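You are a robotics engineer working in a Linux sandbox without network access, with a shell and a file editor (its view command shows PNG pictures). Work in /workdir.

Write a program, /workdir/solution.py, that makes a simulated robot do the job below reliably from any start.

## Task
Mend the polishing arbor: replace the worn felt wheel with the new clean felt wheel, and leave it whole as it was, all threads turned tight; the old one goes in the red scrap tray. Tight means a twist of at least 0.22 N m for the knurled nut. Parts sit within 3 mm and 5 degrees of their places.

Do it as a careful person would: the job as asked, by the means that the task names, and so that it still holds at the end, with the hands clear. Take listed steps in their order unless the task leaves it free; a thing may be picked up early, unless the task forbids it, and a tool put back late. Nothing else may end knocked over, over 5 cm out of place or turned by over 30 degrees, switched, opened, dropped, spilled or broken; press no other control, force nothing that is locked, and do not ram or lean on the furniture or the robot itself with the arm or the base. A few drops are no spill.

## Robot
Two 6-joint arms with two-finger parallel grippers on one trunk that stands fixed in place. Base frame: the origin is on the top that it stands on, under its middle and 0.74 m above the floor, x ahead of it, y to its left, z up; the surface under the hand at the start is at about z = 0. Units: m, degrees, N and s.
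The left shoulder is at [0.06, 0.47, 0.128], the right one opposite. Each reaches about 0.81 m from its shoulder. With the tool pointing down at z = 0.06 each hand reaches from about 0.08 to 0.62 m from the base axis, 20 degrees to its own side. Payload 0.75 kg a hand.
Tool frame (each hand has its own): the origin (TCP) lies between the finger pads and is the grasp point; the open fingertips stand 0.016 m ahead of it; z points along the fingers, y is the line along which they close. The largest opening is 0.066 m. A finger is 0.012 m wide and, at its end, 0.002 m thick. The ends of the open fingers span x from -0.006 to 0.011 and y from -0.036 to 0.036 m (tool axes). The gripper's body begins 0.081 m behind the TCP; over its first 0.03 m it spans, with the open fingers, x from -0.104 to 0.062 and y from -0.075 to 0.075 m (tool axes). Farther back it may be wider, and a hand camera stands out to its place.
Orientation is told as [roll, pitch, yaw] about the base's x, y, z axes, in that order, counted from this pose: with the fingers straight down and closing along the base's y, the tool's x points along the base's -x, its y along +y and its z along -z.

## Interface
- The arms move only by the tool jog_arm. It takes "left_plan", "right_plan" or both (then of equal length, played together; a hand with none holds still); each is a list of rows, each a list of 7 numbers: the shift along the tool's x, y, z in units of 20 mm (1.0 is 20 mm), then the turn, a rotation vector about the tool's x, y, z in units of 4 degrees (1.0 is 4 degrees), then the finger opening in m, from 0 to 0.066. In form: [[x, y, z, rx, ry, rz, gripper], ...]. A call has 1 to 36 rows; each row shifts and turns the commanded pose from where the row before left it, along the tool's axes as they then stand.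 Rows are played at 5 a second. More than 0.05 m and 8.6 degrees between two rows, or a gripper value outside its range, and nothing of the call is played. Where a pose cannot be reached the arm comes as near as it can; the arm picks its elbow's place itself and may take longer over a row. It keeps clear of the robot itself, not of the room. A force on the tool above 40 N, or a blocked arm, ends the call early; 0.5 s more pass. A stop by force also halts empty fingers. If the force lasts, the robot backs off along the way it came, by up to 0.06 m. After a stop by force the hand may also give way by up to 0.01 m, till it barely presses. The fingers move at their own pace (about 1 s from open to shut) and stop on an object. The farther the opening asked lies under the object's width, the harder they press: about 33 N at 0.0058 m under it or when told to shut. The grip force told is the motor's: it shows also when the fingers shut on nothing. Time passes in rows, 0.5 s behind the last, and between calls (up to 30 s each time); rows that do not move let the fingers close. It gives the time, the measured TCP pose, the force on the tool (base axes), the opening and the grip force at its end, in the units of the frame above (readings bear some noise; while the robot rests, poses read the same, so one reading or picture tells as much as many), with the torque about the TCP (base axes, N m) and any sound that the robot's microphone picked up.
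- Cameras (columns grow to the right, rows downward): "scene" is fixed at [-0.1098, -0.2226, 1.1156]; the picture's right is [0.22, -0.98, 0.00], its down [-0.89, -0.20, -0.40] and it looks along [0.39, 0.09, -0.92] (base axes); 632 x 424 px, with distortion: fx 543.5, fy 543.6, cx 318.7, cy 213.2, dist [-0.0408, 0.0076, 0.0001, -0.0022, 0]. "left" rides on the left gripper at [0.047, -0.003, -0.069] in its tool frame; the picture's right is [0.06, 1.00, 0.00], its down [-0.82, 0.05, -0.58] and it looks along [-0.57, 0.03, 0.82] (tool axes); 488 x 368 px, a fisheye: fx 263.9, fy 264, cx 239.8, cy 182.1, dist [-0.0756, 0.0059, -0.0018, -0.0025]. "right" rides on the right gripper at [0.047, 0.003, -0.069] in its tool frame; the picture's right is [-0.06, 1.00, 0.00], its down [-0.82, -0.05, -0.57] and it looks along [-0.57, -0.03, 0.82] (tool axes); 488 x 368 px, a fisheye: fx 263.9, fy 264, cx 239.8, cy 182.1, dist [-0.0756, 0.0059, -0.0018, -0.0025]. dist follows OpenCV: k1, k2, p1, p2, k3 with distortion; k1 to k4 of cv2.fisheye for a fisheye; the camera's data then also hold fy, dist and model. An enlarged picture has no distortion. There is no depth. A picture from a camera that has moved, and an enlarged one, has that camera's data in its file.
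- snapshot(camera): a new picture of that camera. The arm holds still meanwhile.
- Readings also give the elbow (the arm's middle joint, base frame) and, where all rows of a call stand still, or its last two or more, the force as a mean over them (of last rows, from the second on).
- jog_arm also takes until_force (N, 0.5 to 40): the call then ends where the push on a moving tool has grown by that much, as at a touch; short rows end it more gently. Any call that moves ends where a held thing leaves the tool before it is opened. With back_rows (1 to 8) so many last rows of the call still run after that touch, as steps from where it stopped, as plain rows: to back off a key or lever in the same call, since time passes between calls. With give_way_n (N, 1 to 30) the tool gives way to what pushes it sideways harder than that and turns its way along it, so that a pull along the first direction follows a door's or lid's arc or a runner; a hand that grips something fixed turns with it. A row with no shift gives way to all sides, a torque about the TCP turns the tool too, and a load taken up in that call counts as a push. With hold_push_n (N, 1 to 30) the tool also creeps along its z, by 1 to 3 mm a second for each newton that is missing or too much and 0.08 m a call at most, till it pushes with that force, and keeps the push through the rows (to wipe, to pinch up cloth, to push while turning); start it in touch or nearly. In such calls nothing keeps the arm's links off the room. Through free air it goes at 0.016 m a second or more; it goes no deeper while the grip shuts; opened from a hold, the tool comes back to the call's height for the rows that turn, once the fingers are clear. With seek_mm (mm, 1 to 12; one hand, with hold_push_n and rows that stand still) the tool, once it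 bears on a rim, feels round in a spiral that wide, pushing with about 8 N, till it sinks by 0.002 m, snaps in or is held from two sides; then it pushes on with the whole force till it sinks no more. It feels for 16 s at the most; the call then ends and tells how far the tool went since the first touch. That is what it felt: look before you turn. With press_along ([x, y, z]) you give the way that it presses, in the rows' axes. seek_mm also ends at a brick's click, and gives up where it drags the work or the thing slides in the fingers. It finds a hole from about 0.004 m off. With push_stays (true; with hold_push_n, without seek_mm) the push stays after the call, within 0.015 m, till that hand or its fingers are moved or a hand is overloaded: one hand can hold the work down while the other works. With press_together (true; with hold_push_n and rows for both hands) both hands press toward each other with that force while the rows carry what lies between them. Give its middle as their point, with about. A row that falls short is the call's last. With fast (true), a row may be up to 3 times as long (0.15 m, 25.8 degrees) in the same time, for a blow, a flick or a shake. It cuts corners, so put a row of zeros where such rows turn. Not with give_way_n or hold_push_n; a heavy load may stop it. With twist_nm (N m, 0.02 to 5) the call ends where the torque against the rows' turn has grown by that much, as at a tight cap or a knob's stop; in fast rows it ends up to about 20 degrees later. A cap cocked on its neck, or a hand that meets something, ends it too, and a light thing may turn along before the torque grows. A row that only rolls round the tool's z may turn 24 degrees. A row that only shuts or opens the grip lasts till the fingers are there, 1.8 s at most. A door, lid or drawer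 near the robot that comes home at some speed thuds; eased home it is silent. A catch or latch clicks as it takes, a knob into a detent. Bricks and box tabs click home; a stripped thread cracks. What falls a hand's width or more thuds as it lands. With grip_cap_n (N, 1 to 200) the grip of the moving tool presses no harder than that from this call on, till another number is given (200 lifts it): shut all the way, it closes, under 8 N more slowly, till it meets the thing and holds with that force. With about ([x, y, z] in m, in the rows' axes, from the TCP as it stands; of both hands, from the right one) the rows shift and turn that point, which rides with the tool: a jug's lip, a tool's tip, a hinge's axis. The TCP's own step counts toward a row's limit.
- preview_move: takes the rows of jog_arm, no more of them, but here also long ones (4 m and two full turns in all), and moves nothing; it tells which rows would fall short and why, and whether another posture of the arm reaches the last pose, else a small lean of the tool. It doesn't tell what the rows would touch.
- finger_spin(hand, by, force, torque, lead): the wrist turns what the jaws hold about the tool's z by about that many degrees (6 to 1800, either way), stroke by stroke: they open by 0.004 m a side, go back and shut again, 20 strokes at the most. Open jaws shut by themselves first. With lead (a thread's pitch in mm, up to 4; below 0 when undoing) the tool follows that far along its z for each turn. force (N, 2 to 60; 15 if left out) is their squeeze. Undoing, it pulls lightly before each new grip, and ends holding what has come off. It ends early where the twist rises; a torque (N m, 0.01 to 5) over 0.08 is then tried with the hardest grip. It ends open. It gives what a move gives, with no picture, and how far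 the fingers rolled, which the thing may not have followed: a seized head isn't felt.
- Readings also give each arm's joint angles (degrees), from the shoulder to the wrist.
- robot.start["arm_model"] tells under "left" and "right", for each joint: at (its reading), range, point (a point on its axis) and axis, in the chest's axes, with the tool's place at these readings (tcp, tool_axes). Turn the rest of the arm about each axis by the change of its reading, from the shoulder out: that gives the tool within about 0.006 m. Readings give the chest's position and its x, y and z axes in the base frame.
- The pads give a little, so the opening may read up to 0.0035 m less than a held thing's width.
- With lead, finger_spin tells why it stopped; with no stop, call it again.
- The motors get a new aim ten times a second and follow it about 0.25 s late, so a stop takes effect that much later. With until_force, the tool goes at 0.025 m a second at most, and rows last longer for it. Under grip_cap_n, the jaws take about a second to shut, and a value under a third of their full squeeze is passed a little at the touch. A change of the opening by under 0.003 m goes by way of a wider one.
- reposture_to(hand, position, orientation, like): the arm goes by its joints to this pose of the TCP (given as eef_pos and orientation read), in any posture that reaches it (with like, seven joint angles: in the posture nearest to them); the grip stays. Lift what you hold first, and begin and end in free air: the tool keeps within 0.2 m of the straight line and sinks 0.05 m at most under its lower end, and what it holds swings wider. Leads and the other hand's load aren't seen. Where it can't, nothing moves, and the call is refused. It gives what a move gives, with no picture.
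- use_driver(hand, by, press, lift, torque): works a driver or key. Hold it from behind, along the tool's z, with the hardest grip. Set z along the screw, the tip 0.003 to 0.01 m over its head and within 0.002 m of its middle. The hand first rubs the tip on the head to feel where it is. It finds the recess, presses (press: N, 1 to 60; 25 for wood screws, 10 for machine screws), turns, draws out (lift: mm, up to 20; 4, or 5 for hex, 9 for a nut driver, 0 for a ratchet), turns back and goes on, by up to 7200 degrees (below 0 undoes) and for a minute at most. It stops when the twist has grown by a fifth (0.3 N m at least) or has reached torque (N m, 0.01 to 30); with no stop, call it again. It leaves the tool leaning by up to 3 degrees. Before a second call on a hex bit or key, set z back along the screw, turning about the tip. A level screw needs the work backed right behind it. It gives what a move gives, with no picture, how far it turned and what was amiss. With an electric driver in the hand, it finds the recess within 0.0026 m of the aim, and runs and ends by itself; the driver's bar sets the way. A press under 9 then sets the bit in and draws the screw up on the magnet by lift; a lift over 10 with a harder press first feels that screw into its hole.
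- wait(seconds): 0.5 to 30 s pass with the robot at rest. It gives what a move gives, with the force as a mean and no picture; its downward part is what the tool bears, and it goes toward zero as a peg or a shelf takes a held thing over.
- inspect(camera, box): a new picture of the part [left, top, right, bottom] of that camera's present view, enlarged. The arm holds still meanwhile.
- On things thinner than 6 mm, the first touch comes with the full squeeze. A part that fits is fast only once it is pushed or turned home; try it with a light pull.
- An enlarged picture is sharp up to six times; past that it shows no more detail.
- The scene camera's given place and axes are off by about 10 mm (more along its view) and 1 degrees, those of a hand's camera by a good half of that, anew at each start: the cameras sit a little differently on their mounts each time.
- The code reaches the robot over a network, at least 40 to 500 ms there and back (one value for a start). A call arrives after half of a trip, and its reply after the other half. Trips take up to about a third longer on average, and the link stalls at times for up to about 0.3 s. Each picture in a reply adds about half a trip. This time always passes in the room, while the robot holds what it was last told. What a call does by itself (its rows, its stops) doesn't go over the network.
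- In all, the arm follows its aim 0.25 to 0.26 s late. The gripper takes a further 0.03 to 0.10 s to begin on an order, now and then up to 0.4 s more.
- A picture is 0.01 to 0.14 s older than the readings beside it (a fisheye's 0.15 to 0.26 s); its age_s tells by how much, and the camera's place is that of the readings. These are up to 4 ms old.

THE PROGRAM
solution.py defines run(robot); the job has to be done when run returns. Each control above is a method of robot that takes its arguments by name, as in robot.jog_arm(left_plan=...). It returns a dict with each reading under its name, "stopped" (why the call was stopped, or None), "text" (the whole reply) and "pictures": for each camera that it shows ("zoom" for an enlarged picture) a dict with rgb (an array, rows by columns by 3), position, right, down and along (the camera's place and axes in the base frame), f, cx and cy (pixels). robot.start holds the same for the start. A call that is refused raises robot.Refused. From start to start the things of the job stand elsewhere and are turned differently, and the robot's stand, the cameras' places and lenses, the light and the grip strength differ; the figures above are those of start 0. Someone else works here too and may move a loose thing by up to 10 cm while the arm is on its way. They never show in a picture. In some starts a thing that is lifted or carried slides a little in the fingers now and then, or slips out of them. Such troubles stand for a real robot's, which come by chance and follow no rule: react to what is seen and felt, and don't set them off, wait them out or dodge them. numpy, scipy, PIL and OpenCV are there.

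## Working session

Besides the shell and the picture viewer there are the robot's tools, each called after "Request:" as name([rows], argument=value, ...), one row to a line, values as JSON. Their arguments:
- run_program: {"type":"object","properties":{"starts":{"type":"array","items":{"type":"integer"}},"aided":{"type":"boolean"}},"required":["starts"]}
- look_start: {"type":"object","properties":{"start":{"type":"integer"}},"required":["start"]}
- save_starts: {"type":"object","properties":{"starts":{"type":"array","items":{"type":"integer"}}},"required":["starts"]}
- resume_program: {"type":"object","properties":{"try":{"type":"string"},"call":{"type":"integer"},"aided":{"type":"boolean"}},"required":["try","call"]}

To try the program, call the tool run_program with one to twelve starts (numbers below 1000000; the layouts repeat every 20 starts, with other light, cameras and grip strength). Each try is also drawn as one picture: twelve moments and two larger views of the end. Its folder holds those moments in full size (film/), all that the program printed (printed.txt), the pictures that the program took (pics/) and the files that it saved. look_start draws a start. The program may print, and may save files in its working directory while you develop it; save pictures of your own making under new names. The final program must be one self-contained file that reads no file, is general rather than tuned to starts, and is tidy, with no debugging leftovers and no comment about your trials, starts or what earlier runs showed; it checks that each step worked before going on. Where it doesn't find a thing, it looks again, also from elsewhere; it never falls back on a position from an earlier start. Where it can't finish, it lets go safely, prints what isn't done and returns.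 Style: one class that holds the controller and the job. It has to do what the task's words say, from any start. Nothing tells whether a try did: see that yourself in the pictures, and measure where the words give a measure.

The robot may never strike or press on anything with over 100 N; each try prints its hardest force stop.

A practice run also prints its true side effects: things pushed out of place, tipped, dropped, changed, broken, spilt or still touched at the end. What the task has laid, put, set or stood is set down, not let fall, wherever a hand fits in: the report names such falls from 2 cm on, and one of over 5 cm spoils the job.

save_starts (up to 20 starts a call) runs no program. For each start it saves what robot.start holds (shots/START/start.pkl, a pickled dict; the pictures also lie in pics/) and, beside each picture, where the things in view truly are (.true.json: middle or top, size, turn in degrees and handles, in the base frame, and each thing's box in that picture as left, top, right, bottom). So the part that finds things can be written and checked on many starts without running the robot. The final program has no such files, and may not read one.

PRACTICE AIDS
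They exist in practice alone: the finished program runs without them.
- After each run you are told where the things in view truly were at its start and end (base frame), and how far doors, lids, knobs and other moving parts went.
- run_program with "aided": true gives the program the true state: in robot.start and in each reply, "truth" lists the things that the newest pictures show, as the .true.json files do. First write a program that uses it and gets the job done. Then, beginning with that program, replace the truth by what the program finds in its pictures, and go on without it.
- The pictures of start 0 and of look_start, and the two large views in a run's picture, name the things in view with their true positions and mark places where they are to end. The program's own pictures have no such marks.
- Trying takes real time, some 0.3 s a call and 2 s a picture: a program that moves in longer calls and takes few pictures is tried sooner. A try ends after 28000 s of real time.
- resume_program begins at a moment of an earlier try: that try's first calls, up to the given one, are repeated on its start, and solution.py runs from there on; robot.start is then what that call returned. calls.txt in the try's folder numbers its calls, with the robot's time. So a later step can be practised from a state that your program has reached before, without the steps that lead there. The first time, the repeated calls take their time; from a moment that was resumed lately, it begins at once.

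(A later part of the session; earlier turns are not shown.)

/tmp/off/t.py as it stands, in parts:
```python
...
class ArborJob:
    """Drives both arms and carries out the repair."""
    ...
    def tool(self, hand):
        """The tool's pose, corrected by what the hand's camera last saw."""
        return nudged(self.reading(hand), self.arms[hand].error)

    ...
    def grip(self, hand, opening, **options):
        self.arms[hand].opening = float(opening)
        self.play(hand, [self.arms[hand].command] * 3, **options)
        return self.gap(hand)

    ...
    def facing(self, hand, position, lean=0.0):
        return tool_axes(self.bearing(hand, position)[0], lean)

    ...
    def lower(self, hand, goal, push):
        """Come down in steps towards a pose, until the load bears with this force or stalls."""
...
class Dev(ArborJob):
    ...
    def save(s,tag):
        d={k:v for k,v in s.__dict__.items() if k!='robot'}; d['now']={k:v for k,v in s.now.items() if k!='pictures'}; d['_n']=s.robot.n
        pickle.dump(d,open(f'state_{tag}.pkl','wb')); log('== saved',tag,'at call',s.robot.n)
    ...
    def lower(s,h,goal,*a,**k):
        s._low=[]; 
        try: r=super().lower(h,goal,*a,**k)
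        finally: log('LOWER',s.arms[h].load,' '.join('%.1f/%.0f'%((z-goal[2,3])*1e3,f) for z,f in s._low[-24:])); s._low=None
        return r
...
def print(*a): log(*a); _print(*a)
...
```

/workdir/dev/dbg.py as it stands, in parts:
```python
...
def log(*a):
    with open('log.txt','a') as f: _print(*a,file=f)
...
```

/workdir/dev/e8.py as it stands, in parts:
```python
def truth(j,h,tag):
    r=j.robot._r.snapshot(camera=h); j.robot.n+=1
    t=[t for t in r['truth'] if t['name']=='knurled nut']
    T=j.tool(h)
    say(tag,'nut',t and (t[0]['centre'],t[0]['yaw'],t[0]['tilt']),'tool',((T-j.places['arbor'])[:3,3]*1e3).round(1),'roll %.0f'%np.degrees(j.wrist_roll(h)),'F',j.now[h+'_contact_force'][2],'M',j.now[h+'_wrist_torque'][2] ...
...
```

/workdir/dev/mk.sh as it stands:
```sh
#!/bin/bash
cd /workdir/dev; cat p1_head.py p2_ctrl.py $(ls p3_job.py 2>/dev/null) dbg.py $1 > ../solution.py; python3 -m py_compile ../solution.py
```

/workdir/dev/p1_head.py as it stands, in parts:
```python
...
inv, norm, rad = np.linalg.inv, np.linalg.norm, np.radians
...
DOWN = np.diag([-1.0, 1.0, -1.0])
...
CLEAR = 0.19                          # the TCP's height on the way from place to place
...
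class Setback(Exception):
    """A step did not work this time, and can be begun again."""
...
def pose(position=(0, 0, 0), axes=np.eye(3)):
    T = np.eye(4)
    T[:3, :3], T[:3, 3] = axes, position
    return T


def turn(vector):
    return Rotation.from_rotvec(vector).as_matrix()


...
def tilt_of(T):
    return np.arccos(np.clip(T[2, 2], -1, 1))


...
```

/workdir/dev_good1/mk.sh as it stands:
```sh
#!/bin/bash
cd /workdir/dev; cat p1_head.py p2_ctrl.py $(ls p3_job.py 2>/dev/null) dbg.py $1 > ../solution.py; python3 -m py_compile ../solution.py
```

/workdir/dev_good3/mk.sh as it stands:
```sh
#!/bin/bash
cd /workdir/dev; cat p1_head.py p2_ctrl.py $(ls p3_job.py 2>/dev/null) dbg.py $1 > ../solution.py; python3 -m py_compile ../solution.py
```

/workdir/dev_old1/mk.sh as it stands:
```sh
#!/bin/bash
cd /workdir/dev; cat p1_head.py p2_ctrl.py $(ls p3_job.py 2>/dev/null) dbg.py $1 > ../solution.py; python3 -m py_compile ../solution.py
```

```bash
cd /workdir; cat > dev/e15.py <<'EOF'
class Drop(Dev):
    budget={'nut':3,'worn wheel':0,'clean wheel':0}
    def setup(s):
        s.rng=np.random.default_rng(int(abs(s.now['left_eef_pos'][0]*1e4)+abs(s.lenses['scene']['position'][0])*1e7)); s.left=dict(s.budget); s.truth={}
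    def look(s,name,*a,**k):
        r=s.robot._r; keep=r.inspect
        class R:
            def __getattr__(_,k): return getattr(r,k)
            def inspect(_,**a):
                x=keep(**a); s.truth=x.get('truth') or s.truth; return x
        s.robot._r=R()
        try: return super().look(name,*a,**k)
        finally: s.robot._r=r
    def note(s,name,T):
        super().note(name,T)
        if T is not None and name not in s.stack: log('   TRUTH',str([t for t in (s.truth if isinstance(s.truth,list) else s.truth.items()) if name.split()[0] in str(t).lower()[:60]])[:260])
    def travel(s,hand,goal):
        arm=s.arms[hand]
        if arm.held is not None and arm.load not in s.places and s.left[arm.load]>0 and not getattr(s,'busy',0) and s.rng.random()<0.6:
            here=s.tool(hand); arbor=s.places['arbor'][:3,3]
            ends=sorted((here,goal),key=lambda T:norm((T[:3,3]-arbor)[:2]))
            d=(ends[1]-ends[0])[:3,3]; L=norm(d[:2])+1e-6
            t=min(1,s.rng.choice([s.rng.uniform(0.01,0.05),s.rng.uniform(0.04,0.12),s.rng.uniform(0,L)])/L)
            p=ends[0][:3,3]+t*d; p[2]=CLEAR
            a=s.rng.uniform(0,2*np.pi); tilt=rad(s.rng.choice([0,10,25]))
            T=pose(p,turn(tilt*np.array([np.cos(a),np.sin(a),0]))@s.facing(hand,p,tilt_of(here[:3,:3]@DOWN)))
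            super().travel(hand,T)
            s.left[arm.load]-=1
            print('INJECT',arm.load,'at',((p-arbor)*1e3).round(),'tilt %.0f'%np.degrees(tilt))
            arm.held=None; s.grip(hand,0.056); s.grip(hand,0)
            raise Setback('dropped on purpose')
        super().travel(hand,goal)
    def attempt(s,step,*a): 
        log('STEP',step.__name__); ArborJob.attempt(s,step,*(a or (14,))); a or s.save(step.__name__)
def run(robot):
    s=Drop(robot); s.setup(); s.run()
EOF
bash dev/mk.sh e15.py
```

```text
(no output)
```

Request:
run_program(starts=[0,1,2,3,4,5,6,7,8,9,10,11], aided=true)

```text
start 0: the program ran to its end; ended at 1216 s after 719 calls; force stops 0; side effects: none; picture: runs/039_start0/film.png
truly, at the start (base frame, m): clean felt wheel middle [0.128, 0.16, 0.022], turned -9.0 degrees; knurled nut middle [0.305, 0.12, 0.126], turned -90.0 degrees; worn felt wheel middle [0.305, 0.12, 0.095], turned -90.0 degrees; felt scrap top [0.31, -0.11, 0.004], turned -93.0 degrees; leaflet middle [0.537, 0.221, 0.133], turned -86.0 degrees
truly, at the end (base frame, m): clean felt wheel middle [0.128, 0.16, 0.022], turned -9.0 degrees; knurled nut middle [0.41, 0.271, 0.009], turned 138.0 degrees; worn felt wheel middle [0.305, 0.12, 0.095], turned -90.0 degrees; felt scrap top [0.31, -0.11, 0.004], turned -93.0 degrees; leaflet middle [0.537, 0.221, 0.133], turned -86.0 degrees; red scrap tray middle [0.31, -0.11, 0.015], turned -93.0 degrees
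INJECT nut at [ -4.  13. 190.] tilt 25
Setback: dropped on purpose.
Setback: the nut has to be taken another way.
Setback: the nut has to be taken another way.
INJECT nut at [-44. 178. 190.] tilt 0
Setback: dropped on purpose.
Setback: the hand met something on its way.
Setback: the hand met something on its way.
Setback: the hand met something on its way.
Setback: the hand met something on its way.
Setback: the hand met something on its way.
Setback: the hand met something on its way.
Setback: the hand met something on its way.
Setback: the hand met something on its way.
Setback: the hand met something on its way.
Setback: the hand met something on its way.
Stopped: there were too many setbacks. Not done: take off the nut; put the worn wheel in the tray; mount the clean wheel; put on the nut and tighten it.
Setback: the hand met something on its way.
Setback: the hand met something on its way.
The hands could not be cleared: there were too many setbacks.

start 1: the program ran to its end; ended at 783 s after 435 calls; force stops 0; side effects: felt nut was dropped, not set down; picture: runs/039_start1/film.png
truly, at the start (base frame, m): clean felt wheel middle [0.343, 0.282, 0.022], turned 26.0 degrees; knurled nut middle [0.255, 0.07, 0.126], turned -90.0 degrees; worn felt wheel middle [0.255, 0.07, 0.095], turned -90.0 degrees; felt scrap top [0.26, -0.16, 0.004], turned -93.0 degrees; red scrap tray middle [0.26, -0.16, 0.015], turned -93.0 degrees; leaflet middle [0.549, 0.107, 0.133], turned -89.0 degrees
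truly, at the end (base frame, m): clean felt wheel middle [0.255, 0.07, 0.095], turned -90.0 degrees; knurled nut middle [0.255, 0.07, 0.126], turned -126.0 degrees; worn felt wheel middle [0.261, -0.158, 0.026], turned -103.0 degrees; felt scrap top [0.261, -0.158, 0.004], turned -93.0 degrees; red scrap tray middle [0.261, -0.158, 0.015], turned -93.0 degrees
INJECT nut at [ -6.  16. 190.] tilt 0
Setback: dropped on purpose.
INJECT nut at [-68. 160. 190.] tilt 10
Setback: dropped on purpose.
INJECT nut at [-61. 117. 190.] tilt 10
Setback: dropped on purpose.
Done: the clean wheel is on, its nut is tight, and the worn wheel is in the tray.

start 2: the program ran to its end; ended at 928 s after 481 calls; force stops 0; side effects: felt nut was dropped, not set down; picture: runs/039_start2/film.png
truly, at the start (base frame, m): clean felt wheel middle [0.218, 0.199, 0.022], turned -32.0 degrees; knurled nut middle [0.305, -0.03, 0.126], turned -90.0 degrees; worn felt wheel middle [0.305, -0.03, 0.095], turned -90.0 degrees; felt scrap top [0.31, -0.26, 0.004], turned -93.0 degrees; red scrap tray middle [0.31, -0.26, 0.015], turned -93.0 degrees; leaflet middle [0.578, -0.105, 0.133], turned -83.0 degrees
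truly, at the end (base frame, m): clean felt wheel middle [0.305, -0.03, 0.095], turned -90.0 degrees; knurled nut middle [0.305, -0.03, 0.126], turned -5.0 degrees; worn felt wheel middle [0.312, -0.256, 0.026], turned -110.0 degrees; felt scrap top [0.311, -0.259, 0.004], turned -93.0 degrees; red scrap tray middle [0.311, -0.259, 0.015], turned -93.0 degrees
INJECT nut at [-27. -24. 190.] tilt 0
Setback: dropped on purpose.
INJECT nut at [-185.  -95.  190.] tilt 10
Setback: dropped on purpose.
INJECT nut at [-163. -148.  190.] tilt 10
Setback: dropped on purpose.
Done: the clean wheel is on, its nut is tight, and the worn wheel is in the tray.

start 3: the program ran to its end; ended at 717 s after 462 calls; force stops 0; side effects: felt nut was dropped, not set down; picture: runs/039_start3/film.png
truly, at the start (base frame, m): clean felt wheel middle [0.392, 0.153, 0.022], turned -141.0 degrees; knurled nut middle [0.305, 0.02, 0.126], turned -90.0 degrees; worn felt wheel middle [0.305, 0.02, 0.095], turned -90.0 degrees; felt scrap top [0.31, -0.21, 0.004], turned -93.0 degrees; red scrap tray middle [0.31, -0.21, 0.015], turned -93.0 degrees; leaflet middle [0.603, -0.027, 0.133], turned -91.0 degrees
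truly, at the end (base frame, m): clean felt wheel middle [0.305, 0.02, 0.095], turned -91.0 degrees; knurled nut middle [0.305, 0.02, 0.126], turned -180.0 degrees; worn felt wheel middle [0.307, -0.213, 0.026], turned -107.0 degrees; felt scrap top [0.31, -0.209, 0.004], turned -93.0 degrees; red scrap tray middle [0.31, -0.209, 0.015], turned -93.0 degrees
INJECT nut at [-28.  46. 190.] tilt 25
Setback: dropped on purpose.
INJECT nut at [-143.  104.  190.] tilt 10
Setback: dropped on purpose.
Setback: the nut has to be taken another way.
INJECT nut at [-121.  163.  190.] tilt 0
Setback: dropped on purpose.
Done: the clean wheel is on, its nut is tight, and the worn wheel is in the tray.

start 4: the program ran to its end; ended at 608 s after 382 calls; force stops 1, the hardest at 44 N; side effects: felt new is still touched; picture: runs/039_start4/film.png
truly, at the start (base frame, m): clean felt wheel middle [0.318, 0.204, 0.022], turned -82.0 degrees; knurled nut middle [0.305, 0.02, 0.126], turned -90.0 degrees; worn felt wheel middle [0.305, 0.02, 0.095], turned -90.0 degrees; felt scrap top [0.31, -0.21, 0.004], turned -93.0 degrees; red scrap tray middle [0.31, -0.21, 0.015], turned -93.0 degrees; leaflet middle [0.567, 0.08, 0.133], turned -91.0 degrees
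truly, at the end (base frame, m): clean felt wheel middle [0.148, 0.074, 0.129], turned -104.0 degrees; knurled nut middle [0.171, 0.221, 0.009], turned 177.0 degrees; worn felt wheel middle [0.311, -0.205, 0.026], turned -105.0 degrees; felt scrap top [0.311, -0.209, 0.004], turned -93.0 degrees; red scrap tray middle [0.311, -0.209, 0.015], turned -93.0 degrees; leaflet middle [0.567, 0.08, 0.133], turned -91.0 degrees
INJECT nut at [-58.  44. 190.] tilt 25
Setback: dropped on purpose.
Setback: the clean wheel does not go down on the flange.
Stopped: row 1 steps farther than a row can; nothing moved. Not done: mount the clean wheel; put on the nut and tighten it.
The hands could not be cleared: row 1 steps farther than a row can; nothing moved.
The hands could not be cleared: row 1 steps farther than a row can; nothing moved.

start 5: the program ran to its end; ended at 704 s after 388 calls; force stops 0; side effects: felt scrap was pushed out of place; felt worn is still touched; felt scrap was dropped, not set down; felt nut was dropped, not set down; picture: runs/039_start5/film.png
truly, at the start (base frame, m): clean felt wheel middle [0.23, 0.154, 0.022], turned -129.0 degrees; knurled nut middle [0.205, -0.03, 0.126], turned -90.0 degrees; worn felt wheel middle [0.205, -0.03, 0.095], turned -90.0 degrees; felt scrap top [0.21, -0.26, 0.004], turned -93.0 degrees; leaflet middle [0.46, 0.096, 0.133], turned -80.0 degrees; red scrap tray middle [0.21, -0.26, 0.015], turned -93.0 degrees
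truly, at the end (base frame, m): clean felt wheel middle [0.23, 0.154, 0.022], turned -129.0 degrees; knurled nut middle [0.082, -0.179, 0.009], turned -132.0 degrees; worn felt wheel middle [0.264, -0.428, 0.213], turned -144.0 degrees; felt scrap top [0.214, -0.186, 0.01], turned -98.0 degrees; red scrap tray middle [0.214, -0.187, 0.021], turned -98.0 degrees; leaflet middle [0.46, 0.096, 0.133], turned -80.0 degrees
INJECT nut at [-12. -17. 190.] tilt 10
Setback: dropped on purpose.
INJECT nut at [-124. -149.  190.] tilt 25
Setback: dropped on purpose.
INJECT nut at [-106. -143.  190.] tilt 10
Setback: dropped on purpose.
Setback: the worn wheel slipped out of the fingers.
Setback: the tray has to be reached another way.
Stopped: there is no room on the bench. Not done: put the worn wheel in the tray; mount the clean wheel; put on the nut and tighten it.
The hands could not be cleared: there is no room on the bench.

start 6: the program ran to its end; ended at 621 s after 399 calls; force stops 0; side effects: felt nut was dropped, not set down; picture: runs/039_start6/film.png
truly, at the start (base frame, m): clean felt wheel middle [0.35, 0.181, 0.022], turned 0.0 degrees; knurled nut middle [0.255, -0.03, 0.126], turned -90.0 degrees; worn felt wheel middle [0.255, -0.03, 0.095], turned -90.0 degrees; felt scrap top [0.26, -0.26, 0.004], turned -93.0 degrees; red scrap tray middle [0.26, -0.26, 0.015], turned -93.0 degrees; leaflet middle [0.542, 0.009, 0.133], turned -98.0 degrees
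truly, at the end (base frame, m): clean felt wheel middle [0.255, -0.03, 0.095], turned -90.0 degrees; knurled nut middle [0.255, -0.03, 0.126], turned 129.0 degrees; worn felt wheel middle [0.265, -0.261, 0.026], turned -112.0 degrees; felt scrap top [0.264, -0.262, 0.004], turned -94.0 degrees; red scrap tray middle [0.264, -0.262, 0.015], turned -94.0 degrees
INJECT nut at [-173. -177.  190.] tilt 10
Setback: dropped on purpose.
INJECT nut at [-128. -112.  190.] tilt 25
Setback: dropped on purpose.
INJECT nut at [-161. -168.  190.] tilt 25
Setback: dropped on purpose.
Done: the clean wheel is on, its nut is tight, and the worn wheel is in the tray.

start 7: the program ran to its end; ended at 272 s after 160 calls; force stops 13, the hardest at 58 N; side effects: none; picture: runs/039_start7/film.png
truly, at the start (base frame, m): clean felt wheel middle [0.156, 0.314, 0.022], turned 44.0 degrees; knurled nut middle [0.255, 0.07, 0.126], turned -90.0 degrees; worn felt wheel middle [0.255, 0.07, 0.095], turned -90.0 degrees; felt scrap top [0.26, -0.16, 0.004], turned -93.0 degrees; leaflet middle [0.441, 0.186, 0.133], turned -94.0 degrees; red scrap tray middle [0.26, -0.16, 0.015], turned -93.0 degrees
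truly, at the end (base frame, m): clean felt wheel middle [0.156, 0.314, 0.022], turned 44.0 degrees; knurled nut middle [0.014, 0.088, 0.009], turned -51.0 degrees; worn felt wheel middle [0.255, 0.07, 0.095], turned -90.0 degrees; felt scrap top [0.26, -0.16, 0.004], turned -93.0 degrees; leaflet middle [0.456, 0.187, 0.133], turned -92.0 degrees; red scrap tray middle [0.26, -0.16, 0.015], turned -93.0 degrees
INJECT nut at [-44.  25. 190.] tilt 0
Setback: dropped on purpose.
Setback: the hand met something on its way.
Setback: the hand met something on its way.
Setback: the hand met something on its way.
Setback: the hand met something on its way.
Setback: the hand met something on its way.
Setback: the hand met something on its way.
Setback: the hand met something on its way.
Setback: the hand met something on its way.
Setback: the hand met something on its way.
Setback: the hand met something on its way.
Setback: the hand met something on its way.
Setback: the hand met something on its way.
Setback: the hand met something on its way.
Stopped: there were too many setbacks. Not done: take off the nut; put the worn wheel in the tray; mount the clean wheel; put on the nut and tighten it.

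start 8: the program ran to its end; ended at 424 s after 291 calls; force stops 0; side effects: felt nut was dropped, not set down; picture: runs/039_start8/film.png
truly, at the start (base frame, m): clean felt wheel middle [0.356, 0.221, 0.022], turned -49.0 degrees; knurled nut middle [0.305, 0.02, 0.126], turned -90.0 degrees; worn felt wheel middle [0.305, 0.02, 0.095], turned -90.0 degrees; felt scrap top [0.31, -0.21, 0.004], turned -93.0 degrees; red scrap tray middle [0.31, -0.21, 0.015], turned -93.0 degrees; leaflet middle [0.599, 0.102, 0.133], turned -90.0 degrees
truly, at the end (base frame, m): clean felt wheel middle [0.305, 0.02, 0.095], turned -90.0 degrees; knurled nut middle [0.274, -0.104, 0.009], turned -158.0 degrees; worn felt wheel middle [0.312, -0.212, 0.026], turned -107.0 degrees; felt scrap top [0.312, -0.213, 0.004], turned -93.0 degrees; red scrap tray middle [0.312, -0.213, 0.015], turned -93.0 degrees
INJECT nut at [-175.  135.  190.] tilt 25
Setback: dropped on purpose.
INJECT nut at [-172.  127.  190.] tilt 10
Setback: dropped on purpose.
INJECT nut at [ -1.  -0. 190.] tilt 10
Setback: dropped on purpose.
Stopped: the work is out of reach. Not done: put on the nut and tighten it.

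start 9: the program ran to its end; ended at 774 s after 481 calls; force stops 0; side effects: felt nut was dropped, not set down; picture: runs/039_start9/film.png
truly, at the start (base frame, m): clean felt wheel middle [0.338, 0.172, 0.022], turned -17.0 degrees; knurled nut middle [0.305, 0.02, 0.126], turned -90.0 degrees; worn felt wheel middle [0.305, 0.02, 0.095], turned -90.0 degrees; felt scrap top [0.31, -0.21, 0.004], turned -93.0 degrees; red scrap tray middle [0.31, -0.21, 0.015], turned -93.0 degrees; leaflet middle [0.559, 0.044, 0.133], turned -87.0 degrees
truly, at the end (base frame, m): clean felt wheel middle [0.305, 0.02, 0.095], turned -91.0 degrees; knurled nut middle [0.305, 0.02, 0.126], turned -178.0 degrees; worn felt wheel middle [0.312, -0.207, 0.026], turned -106.0 degrees; felt scrap top [0.311, -0.209, 0.004], turned -93.0 degrees; red scrap tray middle [0.311, -0.209, 0.015], turned -93.0 degrees
INJECT nut at [  0.  -0. 190.] tilt 0
Setback: dropped on purpose.
Setback: the nut slipped out of the fingers.
INJECT nut at [-13.  13. 190.] tilt 0
Setback: dropped on purpose.
INJECT nut at [-89.  56. 190.] tilt 10
Setback: dropped on purpose.
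Done: the clean wheel is on, its nut is tight, and the worn wheel is in the tray.

start 10: the program ran to its end; ended at 740 s after 416 calls; force stops 0; side effects: felt nut was dropped, not set down; picture: runs/039_start10/film.png
truly, at the start (base frame, m): clean felt wheel middle [0.282, 0.21, 0.022], turned 117.0 degrees; knurled nut middle [0.255, -0.03, 0.126], turned -90.0 degrees; worn felt wheel middle [0.255, -0.03, 0.095], turned -90.0 degrees; felt scrap top [0.26, -0.26, 0.004], turned -93.0 degrees; red scrap tray middle [0.26, -0.26, 0.015], turned -93.0 degrees; leaflet middle [0.555, 0.012, 0.133], turned -84.0 degrees
truly, at the end (base frame, m): clean felt wheel middle [0.255, -0.03, 0.095], turned 90.0 degrees; knurled nut middle [0.255, -0.03, 0.126], turned 108.0 degrees; worn felt wheel middle [0.282, -0.261, 0.026], turned -113.0 degrees; felt scrap top [0.281, -0.263, 0.004], turned -99.0 degrees; red scrap tray middle [0.281, -0.263, 0.015], turned -99.0 degrees
INJECT nut at [-47. -49. 190.] tilt 25
Setback: dropped on purpose.
INJECT nut at [-177. -201.  190.] tilt 25
Setback: dropped on purpose.
INJECT nut at [-153.  -76.  190.] tilt 10
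Setback: dropped on purpose.
Done: the clean wheel is on, its nut is tight, and the worn wheel is in the tray.

start 11: the program ran to its end; ended at 325 s after 189 calls; force stops 0; side effects: felt nut was dropped, not set down; picture: runs/039_start11/film.png
truly, at the start (base frame, m): clean felt wheel middle [0.185, 0.279, 0.022], turned 170.0 degrees; knurled nut middle [0.205, 0.07, 0.126], turned -90.0 degrees; worn felt wheel middle [0.205, 0.07, 0.095], turned -90.0 degrees; felt scrap top [0.21, -0.16, 0.004], turned -93.0 degrees; red scrap tray middle [0.21, -0.16, 0.015], turned -93.0 degrees; leaflet middle [0.487, 0.118, 0.133], turned -93.0 degrees
truly, at the end (base frame, m): clean felt wheel middle [0.185, 0.279, 0.022], turned 170.0 degrees; knurled nut middle [0.07, 0.112, 0.009], turned 134.0 degrees; worn felt wheel middle [0.205, 0.07, 0.095], turned -90.0 degrees; felt scrap top [0.21, -0.16, 0.004], turned -93.0 degrees; red scrap tray middle [0.21, -0.16, 0.015], turned -93.0 degrees; leaflet middle [0.487, 0.118, 0.133], turned -93.0 degrees
INJECT nut at [-75.  68. 190.] tilt 0
Setback: dropped on purpose.
INJECT nut at [-105.   63.  190.] tilt 0
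Setback: dropped on purpose.
INJECT nut at [-135.   42.  190.] tilt 25
Setback: dropped on purpose.
Stopped: row 1 steps farther than a row can; nothing moved. Not done: take off the nut; put the worn wheel in the tray; mount the clean wheel; put on the nut and tighten it.
The hands could not be cleared: row 1 steps farther than a row can; nothing moved.
```

```bash
cd /workdir/runs; grep -v -e '^   fit' -e CREEP -e TWIST 039_start0/log.txt | sed -n '/INJECT/,$p' | cut -c1-230 | head -90
```

```text
INJECT nut at [ -4.  13. 190.] tilt 25
#103 160s jog_ar l 3  [304.8 134.9 191.8] [-17.7, -14.7, -57.3] F [7.1, -6.4, 0.9] M -0.09 g 0.056 0.0 
#104 162s jog_ar l 3  [304.7 134.9 192.7] [-17.7, -15.0, -57.3] F [5.1, -5.5, -0.1] M 0.05 g 0.0001 22.8 
Setback: dropped on purpose.
RECOVER
== saved recover104 at call 104
#106 165s jog_ar l 3  [304.7 135.6 192.9] [-17.6, -14.9, -57.2] F [2.0, -2.8, -1.5] M 0.03 g 0.066 0.0 
#107 167s jog_ar l 5  [303.1 138.1 233.6] [-17.5, -14.9, -56.8] F [0.2, 0.3, -4.8] M 0.08 g 0.066 0.1 
NOTE nut [406.4 151.6 126.4] tilt 9.3 yaw 14.6  
   TRUTH [{'name': 'knurled nut', 'centre': [0.268, 0.115, 0.117], 'size': [0.042, 0.042, 0.017], 'yaw': 123.0, 'tilt': 41, 'foot_top_z': [0.092, 0.141]}]
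#116 180s jog_ar l 6  [405.4 152.1 214.6] [0.4, -8.0, -48.9] F [-7.9, 7.1, -4.7] M 0.02 g 0.066 0.0 
#124 199s jog_ar l 2  [405.4 153.7 251.9] [0.9, -8.2, -49.2] F [-7.9, 7.3, -5.5] M -0.02 g 0.066 0.1 
#132 221s jog_ar l 14  [258.9 426.  244. ] [2.5, -1.5, -19.2] F [5.5, -2.4, 2.8] M 0.02 g 0.066 0.2 
#138 228s jog_ar l 15  [195.8 120.1 274.1] [3.3, -0.7, -5.8] F [-2.6, 9.8, -6.6] M -0.02 g 0.066 0.1 
#143 242s jog_ar l 15  [259.  423.2 239.6] [2.1, -0.6, -19.3] F [3.1, -2.1, 4.7] M 0.03 g 0.066 0.0 
NOTE nut [276.3 114.3 104.4] tilt 17.5 yaw -178.8  
   TRUTH [{'name': 'knurled nut', 'centre': [0.268, 0.115, 0.117], 'size': [0.042, 0.042, 0.017], 'yaw': 123.0, 'tilt': 41, 'foot_top_z': [0.092, 0.141]}]
Setback: the nut has to be taken another way.
RECOVER
== saved recover143 at call 143
#144 246s jog_ar l 14  [273.9 117.9 185.1] [3.2, 0.1, -24.6] F [-4.1, 8.7, -4.0] M -0.01 g 0.066 0.2 
NOTE nut [279.3 118.6 108.7] tilt 41.5 yaw 177.7  
   TRUTH [{'name': 'knurled nut', 'centre': [0.268, 0.115, 0.117], 'size': [0.042, 0.042, 0.017], 'yaw': 123.0, 'tilt': 41, 'foot_top_z': [0.092, 0.141]}]
Setback: the nut has to be taken another way.
RECOVER
== saved recover146 at call 146
#147 251s jog_ar l 7  [274.8 117.3 192.4] [2.7, -1.5, 5.8] F [-2.7, 3.4, -4.1] M -0.04 g 0.066 0.0 
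NOTE nut [279.  118.6 109. ] tilt 41.5 yaw 177.1  
   TRUTH [{'name': 'knurled nut', 'centre': [0.268, 0.115, 0.117], 'size': [0.042, 0.042, 0.017], 'yaw': 123.0, 'tilt': 41, 'foot_top_z': [0.092, 0.141]}]
#150 254s jog_ar l 2  [275.7 115.5 150. ] [2.5, -1.4, 6.2] F [0.3, -1.8, 3.1] M -0.01 g 0.066 0.1 
NOTE nut [278.9 119.  109.8] tilt 41.5 yaw 178.8  
   TRUTH [{'name': 'knurled nut', 'centre': [0.268, 0.115, 0.117], 'size': [0.042, 0.042, 0.017], 'yaw': 123.0, 'tilt': 41, 'foot_top_z': [0.092, 0.141]}]
#153 258s jog_ar l 2  [274.6 117.3 122. ] [2.5, -1.3, 5.5] F [0.7, -1.0, 4.1] M 0.01 g 0.066 0.0 
NOTE nut [278.8 119.1 110. ] tilt 41.6 yaw 178.6  
   TRUTH [{'name': 'knurled nut', 'centre': [0.268, 0.115, 0.117], 'size': [0.042, 0.042, 0.017], 'yaw': 123.0, 'tilt': 41, 'foot_top_z': [0.092, 0.141]}]
#160 266s jog_ar l 3  [274.6 118.  122.9] [2.3, -1.2, 5.8] F [-2.2, 2.5, 0.3] M 0.01 g 0.0415 32.9 
#161 269s jog_ar l 11  [273.4 119.1 190.6] [2.6, -1.1, 5.9] F [0.8, -0.5, -7.1] M 0.02 g 0.0415 32.3 
#162 272s jog_ar l 11  [264.2 302.1 190.2] [2.1, -0.1, -45.9] F [6.0, -5.7, 2.1] M -0.01 g 0.0415 32.6 
INJECT nut at [-44. 178. 190.] tilt 0
#163 274s jog_ar l 3  [264.4 302.2 190.2] [2.2, -0.1, -45.8] F [3.4, -2.6, 0.0] M 0.01 g 0.0563 0.1 heard: thud
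#164 276s jog_ar l 3  [264.3 302.7 191. ] [2.3, -0.3, -45.6] F [1.2, 0.1, -2.1] M -0.04 g 0.0 25.8 
Setback: dropped on purpose.
RECOVER
== saved recover164 at call 164
#166 279s jog_ar l 3  [264.  302.2 191.1] [2.2, -0.4, -45.5] F [-0.1, 0.6, -0.2] M -0.02 g 0.0661 0.1 
#167 281s jog_ar l 5  [264.2 302.  230.5] [2.2, -0.6, -45.3] F [0.1, 0.0, -5.0] M 0.02 g 0.0661 0.0 
#174 294s jog_ar l 2  [263.5 300.3 269.8] [2.2, -1.0, -45.2] F [-3.9, 4.2, -5.4] M 0.02 g 0.0661 0.1 
#181 308s jog_ar l 7  [259.7 424.4 240.8] [2.2, -0.5, -19.6] F [5.3, 0.0, 4.7] M 0.02 g 0.0661 0.1 
#186 314s jog_ar l 14  [197.9 120.2 275.7] [3.3, -0.9, -6.1] F [-3.0, 8.7, -5.8] M -0.01 g 0.0661 0.0 
#192 329s jog_ar l 15  [259.6 423.5 239.7] [2.2, -0.6, -19.2] F [5.4, -2.1, 3.8] M 0.05 g 0.0661 0.0 
#193 333s jog_ar r 14  [ 198.8 -120.2  273.6] [-1.0, -0.2, 0.4] F [-2.9, -7.6, -4.7] M 0.07 g 0.0659 0.1 
#199 345s jog_ar r 14  [ 259.4 -421.1  244.3] [0.2, -0.7, 13.2] F [4.3, 1.4, 3.9] M -0.02 g 0.0659 0.1 
#200 347s jog_ar l 7  [198.9 298.4 274.1] [2.9, -0.8, -6.0] F [-1.9, 4.3, -5.9] M -0.02 g 0.0661 0.1 
#207 360s jog_ar l 8  [259.3 425.2 240.9] [2.1, -0.3, -18.9] F [0.0, -1.2, 4.2] M 0.02 g 0.0661 0.1 
#208 361s jog_ar r 7  [ 231.9 -365.6  258.2] [0.0, -0.1, 4.5] F [1.0, -0.3, 1.3] M 0.01 g 0.0659 0.0 the right upper arm leant on something, up to 31 N | stopped in row 5 (right hand): the arm was blocked (upper arm on something o
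Setback: the hand met something on its way.
RECOVER
== saved recover208 at call 208
#209 362s jog_ar l 1  [258.8 426.2 240.8] [2.0, 0.0, -18.9] F [0.8, -1.2, -2.6] M 0.01 g 0.0661 0.1 the right upper arm leant on something, up to 8 N
#210 363s jog_ar l 3  [258.8 426.2 241. ] [2.0, 0.0, -18.9] F [1.0, -0.4, -1.9] M 0.0 g 0.0661 0.0 
#211 365s jog_ar l 5  [258.9 427.4 282.3] [1.9, 0.0, -18.8] F [-3.3, 0.9, -6.3] M -0.01 g 0.0661 0.0 
#218 374s jog_ar l 2  [258.7 427.4 323.2] [1.8, -0.1, -18.9] F [-4.3, 0.6, -6.3] M 0.04 g 0.0661 0.0 
#225 385s jog_ar l 5  [260.7 423.  240. ] [2.8, -0.5, -18.8] F [5.8, -1.1, 3.9] M 0.01 g 0.0661 0.1 
#226 387s jog_ar r 3  [ 262.8 -423.5  243.6] [0.4, 0.2, 13.5] F [-0.2, -0.1, 3.4] M -0.04 g 0.0659 0.1 
#232 394s jog_ar l 14  [197.8 119.7 276.2] [3.4, -1.4, -6.1] F [-2.6, 8.1, -5.1] M -0.04 g 0.0661 0.0 
#239 411s jog_ar l 15  [256.9 424.5 240.2] [1.8, -0.8, -19.2] F [5.3, -2.2, 4.4] M 0.03 g 0.0661 0.1 
#240 414s jog_ar r 15  [ 199.6 -120.5  276.6] [-0.7, -0.3, 0.2] F [-3.6, -8.1, -5.7] M 0.02 g 0.0659 0.0 
#246 426s jog_ar r 14  [ 261.3 -419.1  242.4] [0.4, -0.8, 13.1] F [4.9, 1.2, 3.9] M 0.0 g 0.0659 0.0 
#247 429s jog_ar l 7  [195.7 300.7 275. ] [3.0, -1.2, -6.0] F [-2.3, 3.8, -5.1] M -0.01 g 0.0661 0.0 
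#254 441s jog_ar l 8  [261.8 424.5 240.6] [2.1, -0.1, -19.2] F [0.2, -1.0, 4.0] M 0.01 g 0.0661 0.0 
#255 443s jog_ar r 7  [ 232.7 -364.8  257.3] [0.1, -0.2, 4.4] F [-0.4, -0.7, 0.4] M 0.02 g 0.0659 0.1 the right upper arm leant on something, up to 29 N | stopped in row 5 (right hand): the arm was blocked (upper arm on something 
Setback: the hand met something on its way.
RECOVER
== saved recover255 at call 255
#256 444s jog_ar l 1  [261.8 426.1 240.9] [2.0, 0.1, -19.3] F [-3.4, 0.6, -5.1] M -0.01 g 0.0661 0.1 the right upper arm leant on something, up to 8 N
#257 445s jog_ar l 3  [261.9 426.1 241.2] [2.0, 0.1, -19.3] F [-3.2, 0.0, -4.7] M 0.03 g 0.0661 0.2 
#258 447s jog_ar l 5  [262.1 426.6 282.8] [2.0, 0.0, -19.1] F [-3.9, 0.6, -6.2] M 0.02 g 0.0661 0.1 
#265 457s jog_ar l 2  [262.4 426.7 324.2] [1.9, 0.0, -19.3] F [-4.6, 0.5, -6.4] M 0.03 g 0.0661 0.1 
#272 467s jog_ar l 5  [260.3 424.  239.2] [2.8, -0.4, -19.1] F [4.6, -0.9, 4.7] M -0.01 g 0.0661 0.1 
#273 469s jog_ar r 3  [ 258.9 -424.   237.5] [0.2, 0.3, 13.4] F [0.2, 0.5, 3.9] M 0.0 g 0.0659 0.0 
#279 476s jog_ar l 14  [198.3 117.6 274.7] [3.5, -1.6, -6.0] F [-3.3, 8.4, -6.0] M -0.06 g 0.0661 0.1 
#286 492s jog_ar l 15  [259.3 423.4 239.1] [1.9, -0.6, -19.2] F [3.0, -2.1, 3.7] M 0.04 g 0.0661 0.1 
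#287 496s jog_ar r 15  [ 198.9 -121.2  281.1] [-0.8, -0.2, -0.2] F [-2.5, -7.8, -5.7] M 0.02 g 0.0659 0.1 
#293 508s jog_ar r 14  [ 260.5 -421.8  240.1] [0.4, -0.8, 13.1] F [4.1, 1.0, 3.2] M 0.02 g 0.0659 0.0 
#294 510s jog_ar l 7  [199.4 300.5 276.5] [3.0, -1.1, -6.1] F [-2.3, 3.6, -6.6] M -0.04 g 0.0661 0.0 
#301 522s jog_ar l 7  [256.6 422.1 241.1] [1.9, -0.3, -19.3] F [-0.4, -0.1, 3.7] M 0.02 g 0.0661 0.1 
#302 524s jog_ar r 7  [ 233.  -362.3  259.1] [0.2, -0.2, 4.6] F [-0.1, 0.2, 2.8] M -0.01 g 0.0659 0.1 the right upper arm leant on something, up to 25 N | stopped in row 5 (right hand): the arm was blocked (upper arm on something 
Setback: the hand met something on its way.
RECOVER
== saved recover302 at call 302
```

```bash
cd /workdir/runs; grep -h -e 'leant' -e 'stopped' 039_start*/log.txt | cut -c1-420 | awk '{k=$0; sub(/^#[0-9]+ [0-9]+s /,"",k); print k}' | head -12; echo; for s in 7; do grep -v -e '^   fit' -e CREEP -e TWIST 039_start$s/log.txt | sed -n '/INJECT/,$p' | cut -c1-400 | head -32; done; grep -l leant */log.txt
```

```text
jog_ar r 7  [ 231.9 -365.6  258.2] [0.0, -0.1, 4.5] F [1.0, -0.3, 1.3] M 0.01 g 0.0659 0.0 the right upper arm leant on something, up to 31 N | stopped in row 5 (right hand): the arm was blocked (upper arm on something outside); the commanded pose is now the measured one
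jog_ar l 1  [258.8 426.2 240.8] [2.0, 0.0, -18.9] F [0.8, -1.2, -2.6] M 0.01 g 0.0661 0.1 the right upper arm leant on something, up to 8 N
jog_ar r 7  [ 232.7 -364.8  257.3] [0.1, -0.2, 4.4] F [-0.4, -0.7, 0.4] M 0.02 g 0.0659 0.1 the right upper arm leant on something, up to 29 N | stopped in row 5 (right hand): the arm was blocked (upper arm on something outside); the commanded pose is now the measured one
jog_ar l 1  [261.8 426.1 240.9] [2.0, 0.1, -19.3] F [-3.4, 0.6, -5.1] M -0.01 g 0.0661 0.1 the right upper arm leant on something, up to 8 N
jog_ar r 7  [ 233.  -362.3  259.1] [0.2, -0.2, 4.6] F [-0.1, 0.2, 2.8] M -0.01 g 0.0659 0.1 the right upper arm leant on something, up to 25 N | stopped in row 5 (right hand): the arm was blocked (upper arm on something outside); the commanded pose is now the measured one
jog_ar r 7  [ 230.4 -365.7  260.7] [0.5, 0.1, 4.4] F [-1.0, -1.3, -1.0] M 0.01 g 0.0659 0.0 the right upper arm leant on something, up to 33 N | hardest press of base, trunk or arm so far: 31 N | stopped in row 5 (right hand): the arm was blocked (upper arm on something outside); the commanded pose is now the measured one
jog_ar l 1  [262.1 422.1 241.4] [1.5, -0.2, -19.5] F [-1.3, -0.1, -2.2] M 0.02 g 0.0661 0.1 the right upper arm leant on something, up to 5 N | hardest press of base, trunk or arm so far: 31 N
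jog_ar r 7  [ 232.4 -363.3  259.3] [0.2, 0.0, 4.3] F [-0.2, -0.5, 0.4] M 0.03 g 0.0659 0.1 the right upper arm leant on something, up to 30 N | hardest press of base, trunk or arm so far: 31 N | stopped in row 5 (right hand): the arm was blocked (upper arm on something outside); the commanded pose is now the measured one
jog_ar r 7  [ 231.6 -361.5  262.8] [0.5, 0.1, 4.7] F [-0.2, -0.4, 0.7] M 0.03 g 0.0659 0.0 the right upper arm leant on something, up to 27 N | hardest press of base, trunk or arm so far: 31 N | stopped in row 5 (right hand): the arm was blocked (upper arm on something outside); the commanded pose is now the measured one
jog_ar r 7  [ 231.7 -363.5  258.6] [0.6, 0.0, 4.3] F [1.5, 1.4, 0.3] M 0.0 g 0.0659 0.0 the right upper arm leant on something, up to 27 N | hardest press of base, trunk or arm so far: 31 N | stopped in row 5 (right hand): the arm was blocked (upper arm on something outside); the commanded pose is now the measured one
jog_ar r 7  [ 232.7 -362.9  260.1] [0.2, -0.1, 4.5] F [1.0, 0.6, 1.4] M 0.02 g 0.0659 0.1 the right upper arm leant on something, up to 25 N | hardest press of base, trunk or arm so far: 31 N | stopped in row 5 (right hand): the arm was blocked (upper arm on something outside); the commanded pose is now the measured one
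jog_ar r 7  [ 230.2 -362.3  261.1] [1.4, 0.2, 1.3] F [2.7, -3.5, 2.4] M 0.02 g 0.0659 0.0 the right upper arm leant on something, up to 42 N | hardest press of base, trunk or arm so far: 38 N | stopped in row 5 (right hand): the arm was blocked (upper arm on something outside); the commanded pose is now the measured one

INJECT nut at [-44.  25. 190.] tilt 0
#97 156s jog_ar l 3  [213.8  93.7 193.9] [2.7, -0.9, -70.5] F [4.3, -10.1, 2.5] M 0.05 g 0.0563 0.0 heard: thud
#98 158s jog_ar l 3  [213.6  94.  193.9] [2.7, -1.0, -70.5] F [3.8, -8.7, 1.4] M 0.0 g 0.0002 26.1 
Setback: dropped on purpose.
RECOVER
== saved recover98 at call 98
#100 161s jog_ar l 3  [214.3  93.7 194. ] [2.8, -1.2, -70.5] F [2.9, -7.6, 1.2] M 0.02 g 0.0659 0.0 
#101 163s jog_ar l 5  [214.5  94.5 234.2] [2.9, -1.2, -70.7] F [-2.8, 8.4, -6.3] M 0.03 g 0.0659 0.0 
#115 189s jog_ar l 2  [214.   95.8 274.7] [2.9, -1.4, -70.8] F [-3.5, 7.9, -5.2] M -0.04 g 0.0659 0.0 
#124 209s jog_ar l 15  [259.6 421.2 244. ] [1.2, -2.6, -16.2] F [5.1, -1.9, 4.5] M 0.01 g 0.0659 0.1 
#127 214s jog_ar l 14  [198.3 119.3 280.1] [2.2, -2.5, -2.6] F [-2.7, 9.1, -6.8] M -0.02 g 0.0659 0.0 
#132 227s jog_ar l 15  [260.7 421.9 240.9] [1.6, -2.0, -15.8] F [4.0, -1.3, 3.4] M 0.03 g 0.0659 0.1 
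NOTE nut [423.4  86.7  -7.8] tilt 17.7 yaw -22.6  
   TRUTH [{'name': 'knurled nut', 'centre': [0.014, 0.088, 0.009], 'size': [0.042, 0.042, 0.017], 'yaw': -51.0, 'tilt': 0, 'foot_top_z': [0.0, 0.017]}]
#133 232s jog_ar l 17  [418.7  82.6 187.5] [3.2, -0.5, -29.2] F [-12.2, 12.8, -5.6] M 0.0 g 0.0658 0.0 
#134 233s jog_ar l 6  [414.1  62.  158.2] [-2.5, -7.9, -24.1] F [-1.0, -2.2, 12.1] M 0.28 g 0.0654 0.0 stopped in row 5 (left hand): the force on the tool passed its limit at 58 N (the readings are from after the stop); the commanded pose is now the measured one
Setback: the hand met something on its way.
RECOVER
== saved recover134 at call 134
#135 234s jog_ar l 2  [415.3  67.8 187.5] [-0.4, -5.8, -25.5] F [-9.6, 12.3, -6.0] M 0.0 g 0.0661 0.1 
#136 235s jog_ar l 2  [422.3  90.  194.3] [4.0, 0.2, -29.6] F [-11.4, 12.9, -6.0] M 0.0 g 0.0661 0.1 
#137 237s jog_ar l 6  [415.5  78.  159.5] [-0.2, -6.6, -25.8] F [-5.3, 6.1, -3.6] M -0.04 g 0.0661 0.0 stopped in row 6 (left hand): the force on the tool passed its limit at 45 N (the readings are from after the stop); the commanded pose is now the measured one
Setback: the hand met something on its way.
RECOVER
== saved recover137 at call 137
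#138 239s jog_ar l 5  [414.3  67.3 156.9] [-3.0, -9.6, -22.7] F [2.4, -2.6, 2.4] M 0.13 g 0.066 0.1 stopped in row 5 (left hand): the force on the tool passed its limit at 55 N (the readings are from after the stop); the commanded pose is now the measured one
Setback: the hand met something on its way.
RECOVER
== saved recover138 at call 138
#139 240s jog_ar l 2  [411.7  67.8 177.7] [-3.7, -8.9, -22.3] F [1.5, -0.9, -5.0] M 0.02 g 0.066 0.2 
#140 241s jog_ar l 3  [418.9  87.  196.4] [1.8, -1.9, -29.1] F [-11.2, 12.2, -6.6] M 0.0 g 0.066 0.0 
#141 243s jog_ar l 6  [416.4  74.1 159.3] [-0.7, -6.9, -25.2] F [-2.9, 3.0, -1.9] M -0.03 g 0.066 0.1 stopped in row 5 (left hand): the force on the tool passed its limit at 54 N (the readings are from after the stop); the commanded pose is now the measured one
039_start0/log.txt
```

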